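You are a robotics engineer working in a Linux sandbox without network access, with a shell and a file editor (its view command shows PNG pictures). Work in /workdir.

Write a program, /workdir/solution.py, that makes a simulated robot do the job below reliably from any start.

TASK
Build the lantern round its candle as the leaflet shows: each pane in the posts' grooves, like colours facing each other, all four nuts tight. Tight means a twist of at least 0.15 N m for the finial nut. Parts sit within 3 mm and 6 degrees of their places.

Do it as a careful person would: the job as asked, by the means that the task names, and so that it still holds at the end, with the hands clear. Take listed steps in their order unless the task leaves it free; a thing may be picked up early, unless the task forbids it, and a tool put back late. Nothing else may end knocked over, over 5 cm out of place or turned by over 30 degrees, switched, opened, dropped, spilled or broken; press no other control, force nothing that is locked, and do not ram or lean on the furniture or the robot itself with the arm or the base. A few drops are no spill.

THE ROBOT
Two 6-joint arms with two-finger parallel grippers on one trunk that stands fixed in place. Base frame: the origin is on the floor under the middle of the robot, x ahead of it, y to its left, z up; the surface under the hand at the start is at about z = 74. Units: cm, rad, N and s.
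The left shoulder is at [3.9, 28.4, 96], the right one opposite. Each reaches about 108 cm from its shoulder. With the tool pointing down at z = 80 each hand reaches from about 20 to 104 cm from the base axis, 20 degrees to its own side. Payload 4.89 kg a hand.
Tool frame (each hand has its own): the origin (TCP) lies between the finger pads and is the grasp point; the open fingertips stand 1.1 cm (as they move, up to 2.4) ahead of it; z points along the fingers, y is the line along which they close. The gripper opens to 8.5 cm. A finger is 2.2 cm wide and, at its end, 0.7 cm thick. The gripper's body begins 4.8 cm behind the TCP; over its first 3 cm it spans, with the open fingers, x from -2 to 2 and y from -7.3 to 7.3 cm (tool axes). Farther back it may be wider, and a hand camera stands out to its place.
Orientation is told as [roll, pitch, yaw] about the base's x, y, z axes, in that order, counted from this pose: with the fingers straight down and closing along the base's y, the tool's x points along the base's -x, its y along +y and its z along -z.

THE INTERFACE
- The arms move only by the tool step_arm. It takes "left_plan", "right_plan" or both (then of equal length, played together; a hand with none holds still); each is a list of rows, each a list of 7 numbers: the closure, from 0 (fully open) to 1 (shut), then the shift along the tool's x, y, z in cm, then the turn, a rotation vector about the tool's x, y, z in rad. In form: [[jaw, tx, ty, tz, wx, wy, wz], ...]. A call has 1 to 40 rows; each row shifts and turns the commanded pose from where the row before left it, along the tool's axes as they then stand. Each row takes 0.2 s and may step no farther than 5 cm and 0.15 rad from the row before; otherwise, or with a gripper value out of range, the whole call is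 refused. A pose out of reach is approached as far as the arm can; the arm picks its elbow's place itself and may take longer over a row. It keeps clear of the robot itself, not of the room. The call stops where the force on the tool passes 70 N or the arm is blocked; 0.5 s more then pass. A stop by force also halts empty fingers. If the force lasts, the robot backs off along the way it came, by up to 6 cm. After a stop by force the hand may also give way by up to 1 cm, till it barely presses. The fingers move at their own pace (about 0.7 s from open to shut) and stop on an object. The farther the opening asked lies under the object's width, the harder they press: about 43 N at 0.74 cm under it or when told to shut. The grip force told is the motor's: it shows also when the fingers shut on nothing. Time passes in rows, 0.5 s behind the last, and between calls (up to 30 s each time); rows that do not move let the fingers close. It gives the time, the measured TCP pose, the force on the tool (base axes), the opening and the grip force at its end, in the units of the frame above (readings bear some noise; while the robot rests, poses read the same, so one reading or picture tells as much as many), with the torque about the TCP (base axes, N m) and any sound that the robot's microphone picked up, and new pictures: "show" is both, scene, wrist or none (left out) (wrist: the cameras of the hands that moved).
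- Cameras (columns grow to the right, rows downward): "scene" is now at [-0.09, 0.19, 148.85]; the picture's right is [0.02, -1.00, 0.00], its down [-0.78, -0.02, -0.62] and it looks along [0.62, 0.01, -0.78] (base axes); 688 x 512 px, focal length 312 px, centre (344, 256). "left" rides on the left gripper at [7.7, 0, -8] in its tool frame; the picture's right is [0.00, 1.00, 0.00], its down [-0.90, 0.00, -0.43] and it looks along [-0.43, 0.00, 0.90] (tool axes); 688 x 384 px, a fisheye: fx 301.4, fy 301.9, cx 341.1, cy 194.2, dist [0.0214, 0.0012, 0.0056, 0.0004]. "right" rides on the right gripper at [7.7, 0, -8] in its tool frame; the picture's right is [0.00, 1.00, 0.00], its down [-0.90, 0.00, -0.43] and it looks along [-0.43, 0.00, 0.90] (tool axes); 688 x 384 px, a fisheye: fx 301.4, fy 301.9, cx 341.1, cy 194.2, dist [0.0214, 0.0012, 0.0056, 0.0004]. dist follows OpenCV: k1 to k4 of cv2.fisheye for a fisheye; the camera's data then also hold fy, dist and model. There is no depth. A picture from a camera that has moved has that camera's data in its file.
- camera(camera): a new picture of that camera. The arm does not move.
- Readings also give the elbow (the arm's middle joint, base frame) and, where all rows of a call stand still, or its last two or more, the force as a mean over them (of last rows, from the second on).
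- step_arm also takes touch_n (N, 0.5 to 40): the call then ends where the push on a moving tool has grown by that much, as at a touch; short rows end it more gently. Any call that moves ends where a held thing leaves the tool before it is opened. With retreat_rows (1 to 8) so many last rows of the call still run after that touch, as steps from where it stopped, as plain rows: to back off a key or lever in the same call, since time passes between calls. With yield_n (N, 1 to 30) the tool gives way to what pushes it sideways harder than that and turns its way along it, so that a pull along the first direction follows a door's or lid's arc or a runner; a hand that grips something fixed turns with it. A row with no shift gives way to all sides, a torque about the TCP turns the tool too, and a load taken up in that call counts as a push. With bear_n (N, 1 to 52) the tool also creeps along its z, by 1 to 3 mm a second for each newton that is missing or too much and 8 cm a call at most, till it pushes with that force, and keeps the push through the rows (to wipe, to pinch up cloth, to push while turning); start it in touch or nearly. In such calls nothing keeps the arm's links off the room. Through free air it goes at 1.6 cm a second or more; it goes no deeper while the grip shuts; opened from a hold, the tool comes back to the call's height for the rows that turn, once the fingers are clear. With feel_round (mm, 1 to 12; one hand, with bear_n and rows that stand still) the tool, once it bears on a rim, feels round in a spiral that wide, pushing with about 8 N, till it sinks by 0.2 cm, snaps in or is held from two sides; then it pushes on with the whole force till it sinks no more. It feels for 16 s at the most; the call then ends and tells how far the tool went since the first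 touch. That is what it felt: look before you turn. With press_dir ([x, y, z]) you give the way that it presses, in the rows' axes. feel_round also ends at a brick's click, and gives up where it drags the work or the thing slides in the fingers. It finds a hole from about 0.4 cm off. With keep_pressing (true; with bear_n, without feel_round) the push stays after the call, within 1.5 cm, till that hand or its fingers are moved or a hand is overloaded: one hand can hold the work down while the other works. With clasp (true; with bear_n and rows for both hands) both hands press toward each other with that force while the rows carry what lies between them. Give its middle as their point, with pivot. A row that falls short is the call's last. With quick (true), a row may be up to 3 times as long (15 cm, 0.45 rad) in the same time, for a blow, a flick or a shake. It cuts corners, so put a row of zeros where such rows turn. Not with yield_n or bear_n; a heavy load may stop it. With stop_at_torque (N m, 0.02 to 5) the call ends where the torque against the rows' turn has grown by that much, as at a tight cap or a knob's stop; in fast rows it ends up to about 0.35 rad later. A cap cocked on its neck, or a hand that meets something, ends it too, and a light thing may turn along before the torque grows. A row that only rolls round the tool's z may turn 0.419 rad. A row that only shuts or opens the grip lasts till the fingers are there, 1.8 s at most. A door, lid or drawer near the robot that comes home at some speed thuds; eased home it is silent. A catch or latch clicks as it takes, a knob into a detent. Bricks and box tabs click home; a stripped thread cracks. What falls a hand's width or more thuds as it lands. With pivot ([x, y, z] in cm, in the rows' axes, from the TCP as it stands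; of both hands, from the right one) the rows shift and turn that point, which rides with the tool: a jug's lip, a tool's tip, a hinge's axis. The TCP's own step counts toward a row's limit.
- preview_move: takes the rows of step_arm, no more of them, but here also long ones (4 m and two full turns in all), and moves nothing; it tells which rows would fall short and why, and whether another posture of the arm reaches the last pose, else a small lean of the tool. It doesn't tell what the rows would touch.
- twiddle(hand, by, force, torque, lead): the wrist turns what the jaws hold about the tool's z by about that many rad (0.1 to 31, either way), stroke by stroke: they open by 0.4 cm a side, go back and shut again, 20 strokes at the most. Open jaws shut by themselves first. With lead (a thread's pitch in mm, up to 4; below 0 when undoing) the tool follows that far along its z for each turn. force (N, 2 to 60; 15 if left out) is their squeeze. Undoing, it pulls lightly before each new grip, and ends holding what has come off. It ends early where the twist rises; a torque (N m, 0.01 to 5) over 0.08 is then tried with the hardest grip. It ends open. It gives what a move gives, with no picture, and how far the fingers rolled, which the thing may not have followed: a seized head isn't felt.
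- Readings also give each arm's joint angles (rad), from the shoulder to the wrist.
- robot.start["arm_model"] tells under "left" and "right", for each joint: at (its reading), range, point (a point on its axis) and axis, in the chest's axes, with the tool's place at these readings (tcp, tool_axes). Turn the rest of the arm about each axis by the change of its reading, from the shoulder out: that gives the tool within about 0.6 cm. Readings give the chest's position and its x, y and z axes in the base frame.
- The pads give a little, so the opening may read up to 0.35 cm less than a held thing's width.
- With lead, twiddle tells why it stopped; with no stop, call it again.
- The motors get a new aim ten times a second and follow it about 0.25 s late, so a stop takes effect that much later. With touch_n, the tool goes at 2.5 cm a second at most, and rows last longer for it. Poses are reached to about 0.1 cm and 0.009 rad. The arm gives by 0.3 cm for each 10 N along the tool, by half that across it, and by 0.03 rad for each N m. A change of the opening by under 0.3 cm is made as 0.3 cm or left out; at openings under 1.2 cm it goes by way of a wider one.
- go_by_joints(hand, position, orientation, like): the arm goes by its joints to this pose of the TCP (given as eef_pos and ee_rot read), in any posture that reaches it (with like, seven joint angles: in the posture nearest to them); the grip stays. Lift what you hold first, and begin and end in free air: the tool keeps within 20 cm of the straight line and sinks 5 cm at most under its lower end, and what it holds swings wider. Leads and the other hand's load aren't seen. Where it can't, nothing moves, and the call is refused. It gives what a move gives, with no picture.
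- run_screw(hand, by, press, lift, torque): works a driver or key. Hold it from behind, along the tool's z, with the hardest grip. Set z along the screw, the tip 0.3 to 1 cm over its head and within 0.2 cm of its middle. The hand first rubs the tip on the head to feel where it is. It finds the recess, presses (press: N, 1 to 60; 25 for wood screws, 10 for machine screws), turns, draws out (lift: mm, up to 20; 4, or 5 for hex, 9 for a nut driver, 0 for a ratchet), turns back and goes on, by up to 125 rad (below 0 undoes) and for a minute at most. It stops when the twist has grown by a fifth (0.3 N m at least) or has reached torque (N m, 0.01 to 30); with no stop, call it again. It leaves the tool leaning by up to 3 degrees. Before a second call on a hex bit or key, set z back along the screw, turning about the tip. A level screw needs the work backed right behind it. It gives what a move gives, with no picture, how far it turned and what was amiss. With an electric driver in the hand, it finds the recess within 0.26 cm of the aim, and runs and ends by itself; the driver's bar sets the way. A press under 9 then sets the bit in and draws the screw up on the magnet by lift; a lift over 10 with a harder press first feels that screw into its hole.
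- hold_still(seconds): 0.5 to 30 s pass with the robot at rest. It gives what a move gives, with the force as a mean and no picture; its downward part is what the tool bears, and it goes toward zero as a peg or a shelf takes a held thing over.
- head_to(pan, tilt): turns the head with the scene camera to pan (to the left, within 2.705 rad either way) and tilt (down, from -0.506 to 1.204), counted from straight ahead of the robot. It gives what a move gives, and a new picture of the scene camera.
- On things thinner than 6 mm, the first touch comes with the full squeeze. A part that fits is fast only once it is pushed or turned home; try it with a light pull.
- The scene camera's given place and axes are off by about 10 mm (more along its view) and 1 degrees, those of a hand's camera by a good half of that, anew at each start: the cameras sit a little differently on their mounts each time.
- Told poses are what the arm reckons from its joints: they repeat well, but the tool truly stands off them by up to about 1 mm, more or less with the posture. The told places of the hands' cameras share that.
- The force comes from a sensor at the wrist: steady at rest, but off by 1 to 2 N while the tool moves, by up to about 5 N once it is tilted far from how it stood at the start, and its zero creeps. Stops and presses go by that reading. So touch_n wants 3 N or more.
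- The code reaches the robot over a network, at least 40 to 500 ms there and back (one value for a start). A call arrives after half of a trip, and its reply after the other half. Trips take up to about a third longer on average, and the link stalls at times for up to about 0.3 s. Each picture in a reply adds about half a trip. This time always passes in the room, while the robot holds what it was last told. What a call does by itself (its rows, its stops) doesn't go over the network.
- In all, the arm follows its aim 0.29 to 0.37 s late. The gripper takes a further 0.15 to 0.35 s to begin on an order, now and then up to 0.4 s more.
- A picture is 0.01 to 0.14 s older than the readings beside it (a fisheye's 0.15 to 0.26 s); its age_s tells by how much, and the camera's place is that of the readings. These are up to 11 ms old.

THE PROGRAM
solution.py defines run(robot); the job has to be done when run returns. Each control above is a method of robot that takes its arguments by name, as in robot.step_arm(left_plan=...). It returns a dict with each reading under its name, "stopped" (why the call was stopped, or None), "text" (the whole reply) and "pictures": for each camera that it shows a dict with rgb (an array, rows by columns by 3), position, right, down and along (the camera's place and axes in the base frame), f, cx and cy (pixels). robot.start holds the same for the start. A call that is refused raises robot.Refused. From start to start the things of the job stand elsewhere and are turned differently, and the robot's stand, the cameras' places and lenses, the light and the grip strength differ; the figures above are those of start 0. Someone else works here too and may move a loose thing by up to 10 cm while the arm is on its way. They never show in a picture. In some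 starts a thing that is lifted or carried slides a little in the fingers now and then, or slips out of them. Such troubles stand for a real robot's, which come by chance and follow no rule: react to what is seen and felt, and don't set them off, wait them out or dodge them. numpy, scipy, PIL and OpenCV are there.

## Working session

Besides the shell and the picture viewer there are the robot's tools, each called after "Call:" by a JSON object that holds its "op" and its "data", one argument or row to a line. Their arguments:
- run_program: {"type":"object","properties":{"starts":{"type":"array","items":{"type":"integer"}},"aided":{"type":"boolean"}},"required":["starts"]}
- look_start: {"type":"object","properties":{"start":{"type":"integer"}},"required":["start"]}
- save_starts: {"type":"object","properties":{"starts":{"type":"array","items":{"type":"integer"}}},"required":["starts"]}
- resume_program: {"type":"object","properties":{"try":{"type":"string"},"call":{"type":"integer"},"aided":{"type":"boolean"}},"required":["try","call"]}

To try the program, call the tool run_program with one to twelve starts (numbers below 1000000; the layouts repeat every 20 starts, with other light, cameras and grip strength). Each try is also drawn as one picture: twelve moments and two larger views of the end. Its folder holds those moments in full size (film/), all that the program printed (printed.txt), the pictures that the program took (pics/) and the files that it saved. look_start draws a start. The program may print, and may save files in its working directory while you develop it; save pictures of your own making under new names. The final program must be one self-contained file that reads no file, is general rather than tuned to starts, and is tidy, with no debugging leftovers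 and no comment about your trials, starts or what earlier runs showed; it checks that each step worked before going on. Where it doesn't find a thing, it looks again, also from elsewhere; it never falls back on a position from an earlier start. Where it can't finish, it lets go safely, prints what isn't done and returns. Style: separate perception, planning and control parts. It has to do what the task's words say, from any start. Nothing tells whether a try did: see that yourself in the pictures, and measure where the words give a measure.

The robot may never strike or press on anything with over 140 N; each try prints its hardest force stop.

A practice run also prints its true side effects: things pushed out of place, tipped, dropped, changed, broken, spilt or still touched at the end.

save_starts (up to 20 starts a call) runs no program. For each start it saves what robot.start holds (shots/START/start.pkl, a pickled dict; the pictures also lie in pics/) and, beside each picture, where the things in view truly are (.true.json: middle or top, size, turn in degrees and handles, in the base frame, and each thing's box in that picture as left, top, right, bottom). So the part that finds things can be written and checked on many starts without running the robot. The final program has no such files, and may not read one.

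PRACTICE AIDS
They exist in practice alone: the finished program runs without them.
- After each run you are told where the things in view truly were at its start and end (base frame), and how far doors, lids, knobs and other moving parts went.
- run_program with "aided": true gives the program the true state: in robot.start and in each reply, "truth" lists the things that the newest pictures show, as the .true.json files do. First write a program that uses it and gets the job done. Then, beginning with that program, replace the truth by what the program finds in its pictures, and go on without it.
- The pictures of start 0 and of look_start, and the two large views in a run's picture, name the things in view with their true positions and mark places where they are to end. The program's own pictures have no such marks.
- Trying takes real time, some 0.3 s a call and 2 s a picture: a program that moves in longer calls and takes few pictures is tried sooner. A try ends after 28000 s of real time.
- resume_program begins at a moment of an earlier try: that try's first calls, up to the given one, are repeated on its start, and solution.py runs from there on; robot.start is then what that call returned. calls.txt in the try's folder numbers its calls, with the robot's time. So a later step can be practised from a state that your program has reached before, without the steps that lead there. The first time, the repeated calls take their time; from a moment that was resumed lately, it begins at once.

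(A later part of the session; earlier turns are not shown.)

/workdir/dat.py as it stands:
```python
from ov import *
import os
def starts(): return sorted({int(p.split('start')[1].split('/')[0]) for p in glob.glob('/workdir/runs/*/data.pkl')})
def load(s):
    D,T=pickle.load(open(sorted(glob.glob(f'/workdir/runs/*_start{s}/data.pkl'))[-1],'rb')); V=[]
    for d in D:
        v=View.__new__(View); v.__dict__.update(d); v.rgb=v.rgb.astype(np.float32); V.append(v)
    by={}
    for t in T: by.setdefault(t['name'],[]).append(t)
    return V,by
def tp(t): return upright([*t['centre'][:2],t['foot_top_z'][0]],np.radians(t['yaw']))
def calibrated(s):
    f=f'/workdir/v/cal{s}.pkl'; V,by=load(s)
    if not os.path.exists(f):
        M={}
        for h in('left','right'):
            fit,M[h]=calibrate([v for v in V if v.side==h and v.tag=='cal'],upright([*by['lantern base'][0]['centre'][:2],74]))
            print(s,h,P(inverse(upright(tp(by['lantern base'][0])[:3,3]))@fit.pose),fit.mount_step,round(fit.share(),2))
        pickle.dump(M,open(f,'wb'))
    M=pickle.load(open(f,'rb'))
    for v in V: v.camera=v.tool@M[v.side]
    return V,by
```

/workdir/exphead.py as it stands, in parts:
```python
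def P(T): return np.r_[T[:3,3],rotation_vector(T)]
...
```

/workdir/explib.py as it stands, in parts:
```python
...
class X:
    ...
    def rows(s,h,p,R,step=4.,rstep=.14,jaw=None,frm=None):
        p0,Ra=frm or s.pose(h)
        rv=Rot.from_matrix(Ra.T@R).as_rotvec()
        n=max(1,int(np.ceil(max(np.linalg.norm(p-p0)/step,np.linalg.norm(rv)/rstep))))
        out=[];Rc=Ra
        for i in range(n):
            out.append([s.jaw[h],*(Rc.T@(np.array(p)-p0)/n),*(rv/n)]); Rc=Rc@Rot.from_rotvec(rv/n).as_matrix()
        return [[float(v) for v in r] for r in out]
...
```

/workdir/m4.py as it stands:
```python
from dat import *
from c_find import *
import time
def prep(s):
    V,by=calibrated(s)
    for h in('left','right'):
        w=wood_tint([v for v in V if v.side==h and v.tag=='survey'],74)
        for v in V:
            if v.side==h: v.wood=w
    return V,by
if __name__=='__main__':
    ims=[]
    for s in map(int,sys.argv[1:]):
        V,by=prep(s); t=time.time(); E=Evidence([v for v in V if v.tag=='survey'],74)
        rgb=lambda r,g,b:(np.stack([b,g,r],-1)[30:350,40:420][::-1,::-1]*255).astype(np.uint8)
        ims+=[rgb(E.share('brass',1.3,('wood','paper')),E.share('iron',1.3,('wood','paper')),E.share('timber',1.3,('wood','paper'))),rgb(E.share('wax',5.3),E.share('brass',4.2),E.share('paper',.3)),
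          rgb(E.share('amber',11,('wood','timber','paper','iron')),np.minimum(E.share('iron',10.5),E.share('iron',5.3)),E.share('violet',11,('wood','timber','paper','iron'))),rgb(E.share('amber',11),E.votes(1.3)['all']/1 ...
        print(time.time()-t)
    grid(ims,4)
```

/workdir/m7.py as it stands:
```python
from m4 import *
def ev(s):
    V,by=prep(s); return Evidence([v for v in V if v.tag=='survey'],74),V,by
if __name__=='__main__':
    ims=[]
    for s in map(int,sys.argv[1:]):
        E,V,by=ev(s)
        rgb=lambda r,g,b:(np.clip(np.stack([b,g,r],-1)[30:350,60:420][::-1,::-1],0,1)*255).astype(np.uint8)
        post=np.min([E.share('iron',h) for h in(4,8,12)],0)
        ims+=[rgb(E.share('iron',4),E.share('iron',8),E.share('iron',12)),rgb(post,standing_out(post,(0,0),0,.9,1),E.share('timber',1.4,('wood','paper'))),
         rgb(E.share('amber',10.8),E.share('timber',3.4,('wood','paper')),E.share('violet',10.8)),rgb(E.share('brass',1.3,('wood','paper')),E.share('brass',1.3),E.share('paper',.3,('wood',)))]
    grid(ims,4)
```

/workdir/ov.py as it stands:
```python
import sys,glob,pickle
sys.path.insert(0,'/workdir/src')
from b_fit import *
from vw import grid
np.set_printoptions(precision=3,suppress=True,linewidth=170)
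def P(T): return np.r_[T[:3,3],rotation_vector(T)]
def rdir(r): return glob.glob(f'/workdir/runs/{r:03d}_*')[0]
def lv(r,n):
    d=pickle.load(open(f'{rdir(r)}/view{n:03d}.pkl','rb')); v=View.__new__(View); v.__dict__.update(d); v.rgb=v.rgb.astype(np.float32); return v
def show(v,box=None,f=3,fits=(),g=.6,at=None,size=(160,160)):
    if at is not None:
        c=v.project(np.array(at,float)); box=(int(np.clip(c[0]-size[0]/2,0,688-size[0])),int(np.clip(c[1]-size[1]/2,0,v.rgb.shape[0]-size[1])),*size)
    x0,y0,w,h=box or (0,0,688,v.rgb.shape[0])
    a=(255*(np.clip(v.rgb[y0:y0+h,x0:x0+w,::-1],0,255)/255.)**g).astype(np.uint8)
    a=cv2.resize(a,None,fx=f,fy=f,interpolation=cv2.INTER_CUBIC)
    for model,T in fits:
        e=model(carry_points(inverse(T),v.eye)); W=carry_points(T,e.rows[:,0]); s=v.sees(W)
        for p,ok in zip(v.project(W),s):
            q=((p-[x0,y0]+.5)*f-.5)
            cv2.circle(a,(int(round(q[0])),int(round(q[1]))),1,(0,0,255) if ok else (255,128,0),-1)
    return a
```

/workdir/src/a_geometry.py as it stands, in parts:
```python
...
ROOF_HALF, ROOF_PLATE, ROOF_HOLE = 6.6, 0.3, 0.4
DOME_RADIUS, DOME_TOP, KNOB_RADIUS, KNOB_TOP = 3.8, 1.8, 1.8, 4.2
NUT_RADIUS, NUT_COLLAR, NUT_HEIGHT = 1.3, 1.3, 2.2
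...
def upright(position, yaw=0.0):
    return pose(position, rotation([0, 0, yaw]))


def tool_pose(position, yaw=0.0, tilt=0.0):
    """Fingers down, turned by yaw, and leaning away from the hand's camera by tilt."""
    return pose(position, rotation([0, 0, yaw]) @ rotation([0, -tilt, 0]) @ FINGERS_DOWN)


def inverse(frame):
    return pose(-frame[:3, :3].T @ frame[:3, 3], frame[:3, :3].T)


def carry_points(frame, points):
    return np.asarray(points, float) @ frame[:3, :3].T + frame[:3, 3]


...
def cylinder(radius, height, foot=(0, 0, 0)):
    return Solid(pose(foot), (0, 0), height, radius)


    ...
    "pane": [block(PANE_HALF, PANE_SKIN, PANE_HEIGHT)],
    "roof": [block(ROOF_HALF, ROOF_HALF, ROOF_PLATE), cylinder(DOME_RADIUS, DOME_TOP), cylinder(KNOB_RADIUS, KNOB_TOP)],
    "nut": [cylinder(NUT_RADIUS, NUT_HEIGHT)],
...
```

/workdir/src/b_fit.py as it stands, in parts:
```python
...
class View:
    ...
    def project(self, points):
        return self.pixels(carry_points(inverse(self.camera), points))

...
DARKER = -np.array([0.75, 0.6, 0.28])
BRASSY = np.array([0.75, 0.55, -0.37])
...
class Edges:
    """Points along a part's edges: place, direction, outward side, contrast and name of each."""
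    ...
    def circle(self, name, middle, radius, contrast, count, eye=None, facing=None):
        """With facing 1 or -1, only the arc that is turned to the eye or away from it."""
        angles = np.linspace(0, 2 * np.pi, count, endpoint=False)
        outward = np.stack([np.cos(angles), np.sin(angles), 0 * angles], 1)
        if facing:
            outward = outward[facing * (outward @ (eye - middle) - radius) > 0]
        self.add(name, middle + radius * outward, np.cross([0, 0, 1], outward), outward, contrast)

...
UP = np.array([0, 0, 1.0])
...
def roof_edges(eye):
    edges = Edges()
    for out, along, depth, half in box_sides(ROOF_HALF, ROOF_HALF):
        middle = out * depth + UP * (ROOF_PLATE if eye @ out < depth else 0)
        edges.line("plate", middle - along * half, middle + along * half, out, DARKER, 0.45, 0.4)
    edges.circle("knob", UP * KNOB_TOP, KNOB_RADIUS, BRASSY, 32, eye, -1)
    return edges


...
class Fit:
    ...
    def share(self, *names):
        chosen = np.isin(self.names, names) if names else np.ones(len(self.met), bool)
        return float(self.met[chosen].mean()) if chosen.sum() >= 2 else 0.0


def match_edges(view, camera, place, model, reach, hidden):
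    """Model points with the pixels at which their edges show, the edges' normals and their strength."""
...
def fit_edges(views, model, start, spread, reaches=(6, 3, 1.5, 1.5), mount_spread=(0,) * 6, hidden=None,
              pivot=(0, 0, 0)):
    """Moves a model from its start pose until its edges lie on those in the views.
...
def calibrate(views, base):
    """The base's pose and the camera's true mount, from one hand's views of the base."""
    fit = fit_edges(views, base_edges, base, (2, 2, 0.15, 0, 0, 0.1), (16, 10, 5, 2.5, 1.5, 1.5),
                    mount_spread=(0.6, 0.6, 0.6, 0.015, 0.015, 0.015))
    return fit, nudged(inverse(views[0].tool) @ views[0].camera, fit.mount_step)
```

View /workdir/v/a.png

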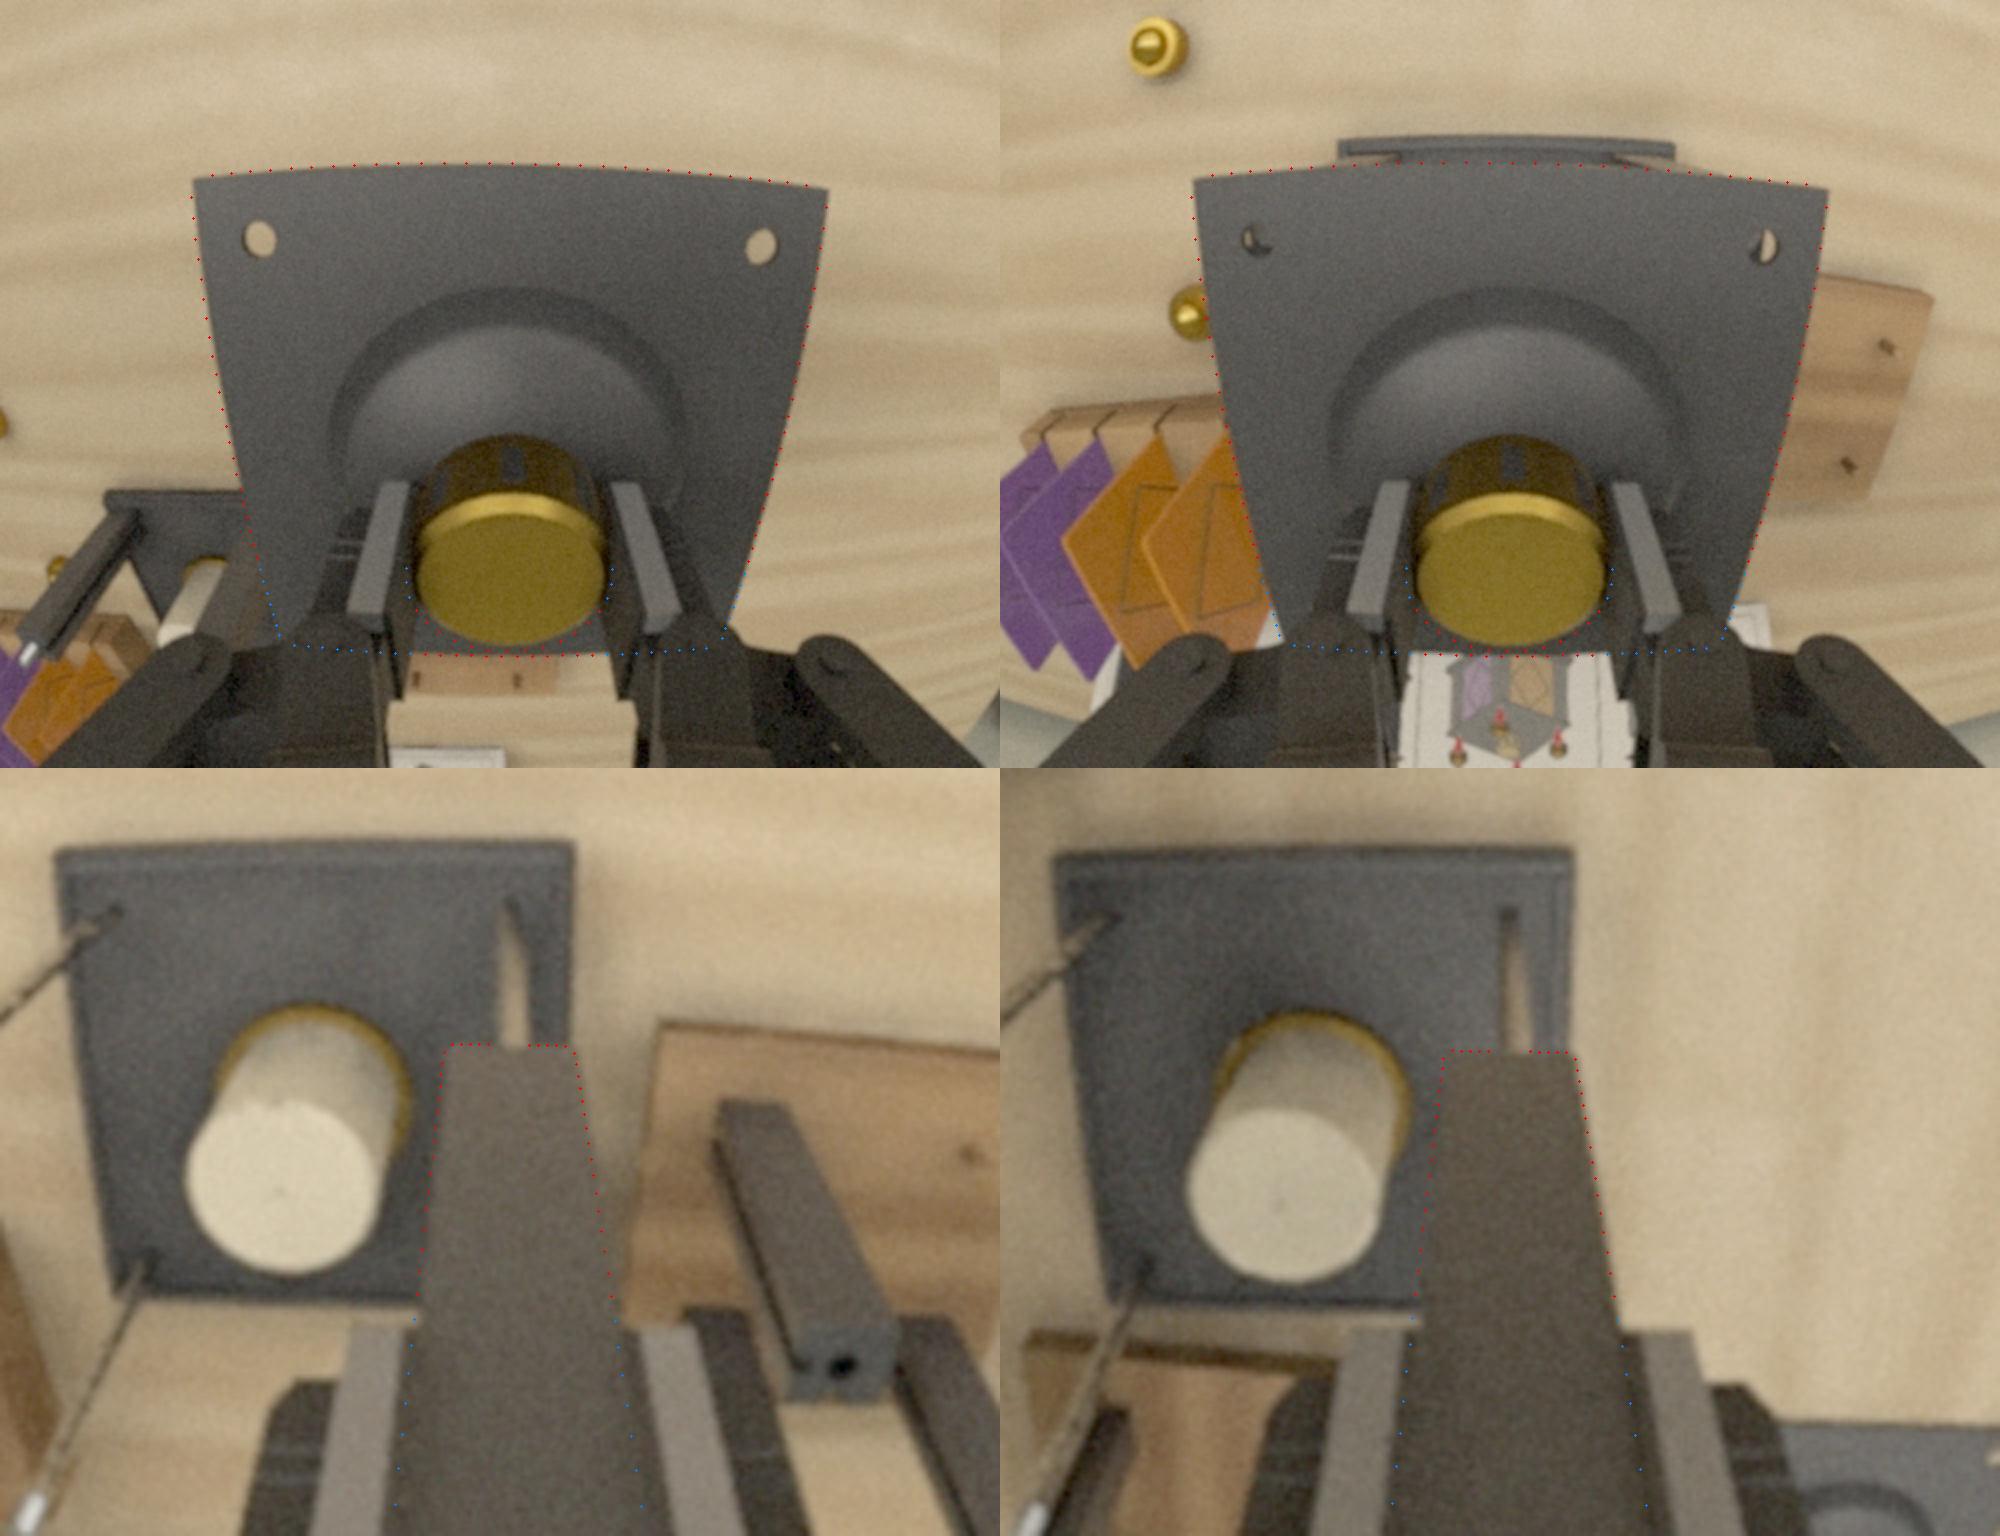

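```bash
cd /workdir; cat > m18.py <<'E'
from m7 import *
from c_measure import *
D=[]
def plate(eye):
    e=roof_edges(eye); k=e.names=='plate'; e.rows,e.names=e.rows[k],e.names[k]; return e
for s in starts():
    V,by=prep(s); v=[v for v in V if v.tag=='roof'][0]; D.append((v,fit_edges([v],plate,tp(by['lantern roof'][0]),(.3,.3,0,0,0,.05)).pose))
for n in(1,2):
    v=lv(14,n); T=v.tool@inverse(tool_pose([0,0,4.45])); D+=[(v,fit_edges([v],plate,T,(.1,.1,.1,.01,.01,.05)).pose)]*3
def score(r,z,c,f):
    def m(eye):
        e=Edges(); e.circle('c',UP*z,r,c,48,eye,f); return e
    o=[]
    for v,T in D:
        pts,pix,nrm,stg,_=match_edges(v,v.camera,T,m,3,None); off=((pix-v.project(carry_points(T,pts)))*nrm).sum(1)
        o.append(np.where(stg>1,np.exp(-off**2/.7),0).mean() if len(off) else 0); 
    return np.mean(o),np.median(stg)
for name,R,Z,c,f in(('knob far',np.arange(1.5,1.85,.03),(4.0,4.1,4.2),BRASSY,-1),('dome foot',np.arange(3.3,4,.03),(.3,),DARKER,1),('dome brim',np.arange(3.2,4,.05),np.arange(.6,1.9,.1),-DARKER,1),('knob foot',np.arange(1.7,1.9,.05),np.arange(1.3,2.3,.1),np.array([0,-.3,-.95]),1)):
    print(name,sorted([(round(score(r,z,c,f)[0],2),round(r,2),round(z,2)) for r in R for z in Z])[-3:])
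E
python3 m18.py | sed 's/np.float64//g'
```

```text
knob far [((0.66), (1.74), 4.1), ((0.76), (1.8), 4.0), ((0.76), (1.83), 4.0)]
dome foot [((0.1), (3.81), 0.3), ((0.11), (3.72), 0.3), ((0.13), (3.69), 0.3)]
dome brim [((0.76), (3.55), (1.0)), ((0.76), (3.55), (1.2)), ((0.78), (3.55), (1.1))]
knob foot [((0.69), (1.8), (2.1)), ((0.76), (1.8), (2.0)), ((0.81), (1.75), (1.9))]
```

```bash
cd /workdir; python3 - <<'E'
s=open('src/b_fit.py').read()
s=s.replace('''    edges.circle("knob", UP * KNOB_TOP, KNOB_RADIUS, BRASSY, 32, eye, -1)
''','''    edges.circle("dome", UP * DOME_BRIM, DOME_RADIUS, -DARKER, 48, eye, 1)
    edges.circle("knob", UP * KNOB_BRIM, KNOB_RADIUS, BRASSY, 32, eye, -1)
''')
open('src/b_fit.py','w').write(s)
s=open('src/a_geometry.py').read()
s=s.replace("DOME_RADIUS, DOME_TOP, KNOB_RADIUS, KNOB_TOP = 3.8, 1.8, 1.8, 4.2","DOME_RADIUS, DOME_BRIM = 3.55, 1.1\nKNOB_RADIUS, KNOB_BRIM, KNOB_TOP = 1.8, 4.0, 4.2").replace("cylinder(DOME_RADIUS, DOME_TOP)","cylinder(DOME_RADIUS, DOME_BRIM)")
open('src/a_geometry.py','w').write(s)
E
cat > m19.py <<'E'
from dat import *
R={0:[],1:[],2:[]}
for s in starts():
    V,by=load(s); b=upright([*by['lantern base'][0]['centre'][:2],74])
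    for h in('left','right'):
        C=[v for v in V if v.side==h and v.tag=='cal']; S=[v for v in V if v.side==h and v.tag=='survey']
        o=[]
        for k,vs in enumerate((C,C[:6],C[:6]+S)):
            fit,M=calibrate(vs,b); e=P(inverse(b)@fit.pose)[[0,1,2,5]]; R[k].append(e); o.append((e,fit.mount_step[:3],round(fit.share(),2)))
        print(s,h[0],len(C),*[x for e in o for x in e])
for k in R: print(k,np.mean(R[k],0),np.std(R[k],0))
E
python3 m19.py
```

```text
0 l 7 [-0.033 -0.011  0.001  0.001] [-0.326  0.521  0.642] 0.93 [-0.034 -0.012  0.011  0.001] [-0.313  0.538  0.657] 0.95 [-0.032 -0.009  0.012  0.   ] [-0.34   0.531  0.657] 0.95
0 r 7 [ 0.018 -0.001  0.029 -0.001] [-0.06   0.336 -0.774] 0.93 [ 0.015 -0.002  0.034 -0.001] [-0.063  0.411 -0.75 ] 0.96 [ 0.014 -0.006  0.037 -0.   ] [-0.022  0.359 -0.733] 0.97
1 l 7 [-0.007 -0.003  0.04  -0.002] [-0.4   -0.266 -0.412] 0.93 [-0.01   0.002  0.045 -0.001] [-0.47  -0.196 -0.388] 0.95 [-0.011  0.001  0.042 -0.001] [-0.454 -0.235 -0.385] 0.94
1 r 7 [-0.015  0.011  0.016 -0.001] [ 0.351 -0.033  0.312] 0.93 [-0.016  0.011  0.024 -0.001] [0.35  0.023 0.327] 0.96 [-0.019  0.008  0.028  0.   ] [ 0.413 -0.     0.336] 0.98
2 l 7 [ 0.053 -0.045  0.025 -0.004] [ 0.537 -0.111  0.052] 0.92 [ 0.054 -0.042  0.029 -0.004] [ 0.488 -0.164  0.056] 0.95 [ 0.049 -0.043  0.052 -0.001] [ 0.461 -0.086  0.061] 0.96
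2 r 7 [-0.035 -0.009  0.103 -0.002] [0.355 0.262 0.57 ] 0.95 [-0.033 -0.016  0.121 -0.003] [0.449 0.176 0.556] 0.97 [-0.04  -0.014  0.116 -0.001] [0.498 0.257 0.573] 0.95
3 l 7 [0.025 0.025 0.031 0.002] [-0.003 -0.284  0.818] 0.93 [0.021 0.026 0.037 0.003] [-0.015 -0.214  0.833] 0.96 [0.023 0.025 0.028 0.   ] [ 0.02  -0.241  0.831] 0.96
3 r 7 [ 0.015 -0.022  0.011  0.004] [ 0.004 -0.219  0.478] 0.95 [ 0.012 -0.02   0.008  0.004] [-0.01  -0.122  0.507] 0.97 [ 0.013 -0.021  0.013  0.   ] [ 0.096 -0.215  0.502] 0.97
5 l 7 [0.062 0.018 0.068 0.001] [ 0.405 -0.077 -0.284] 0.92 [0.06  0.018 0.073 0.001] [ 0.393 -0.028 -0.269] 0.94 [0.059 0.018 0.072 0.001] [ 0.425 -0.044 -0.278] 0.94
5 r 7 [ 0.107  0.011  0.045 -0.001] [-0.313  0.558 -0.445] 0.92 [ 0.107  0.007  0.048 -0.002] [-0.241  0.537 -0.431] 0.94 [0.104 0.005 0.054 0.   ] [-0.269  0.601 -0.404] 0.95
6 l 7 [0.094 0.067 0.103 0.003] [ 0.656 -0.13  -0.765] 0.92 [0.092 0.062 0.106 0.003] [ 0.735 -0.089 -0.748] 0.95 [0.095 0.065 0.106 0.001] [ 0.692 -0.131 -0.732] 0.96
6 r 7 [ 0.036 -0.011 -0.014  0.003] [ 0.017  0.002 -1.351] 0.93 [ 0.036 -0.012 -0.01   0.003] [ 0.012  0.015 -1.339] 0.95 [ 0.037 -0.013 -0.007 -0.   ] [ 0.114  0.009 -1.33 ] 0.96
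7 l 7 [-0.058 -0.094  0.095 -0.001] [-0.319  0.271 -0.396] 0.94 [-0.06  -0.09   0.105 -0.001] [-0.361  0.364 -0.368] 0.97 [-0.061 -0.089  0.102 -0.001] [-0.316  0.263 -0.357] 0.95
7 r 7 [ 0.043 -0.013  0.109  0.   ] [ 0.215  0.458 -0.048] 0.94 [ 0.038 -0.018  0.124 -0.   ] [ 0.271  0.481 -0.033] 0.96 [ 0.037 -0.021  0.14  -0.001] [ 0.297  0.492 -0.04 ] 0.94
8 l 7 [-0.021 -0.026  0.029 -0.002] [ 0.304  0.009 -1.209] 0.92 [-0.022 -0.025  0.034 -0.002] [ 0.294  0.015 -1.192] 0.95 [-0.023 -0.025  0.045  0.   ] [ 0.242  0.063 -1.187] 0.97
8 r 7 [ 0.037 -0.056  0.045  0.002] [-0.384  0.329  0.166] 0.92 [ 0.035 -0.062  0.049  0.002] [-0.333  0.383  0.197] 0.95 [ 0.032 -0.06   0.054 -0.001] [-0.225  0.34   0.187] 0.94
9 l 7 [-0.035 -0.083 -0.025 -0.001] [0.528 0.23  0.71 ] 0.93 [-0.036 -0.082 -0.022 -0.001] [0.523 0.268 0.715] 0.95 [-0.037 -0.081 -0.012 -0.001] [0.542 0.325 0.71 ] 0.96
9 r 7 [-0.031  0.036 -0.01   0.   ] [-0.808  0.226  1.211] 0.93 [-0.035  0.039 -0.002  0.   ] [-0.85   0.291  1.222] 0.95 [-0.036  0.037  0.006 -0.   ] [-0.719  0.29   1.219] 0.94
0 [ 0.014 -0.011  0.039  0.   ] [0.046 0.039 0.041 0.002]
1 [ 0.012 -0.012  0.045  0.   ] [0.046 0.038 0.043 0.002]
2 [ 0.011 -0.012  0.049 -0.   ] [0.046 0.038 0.042 0.001]
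```

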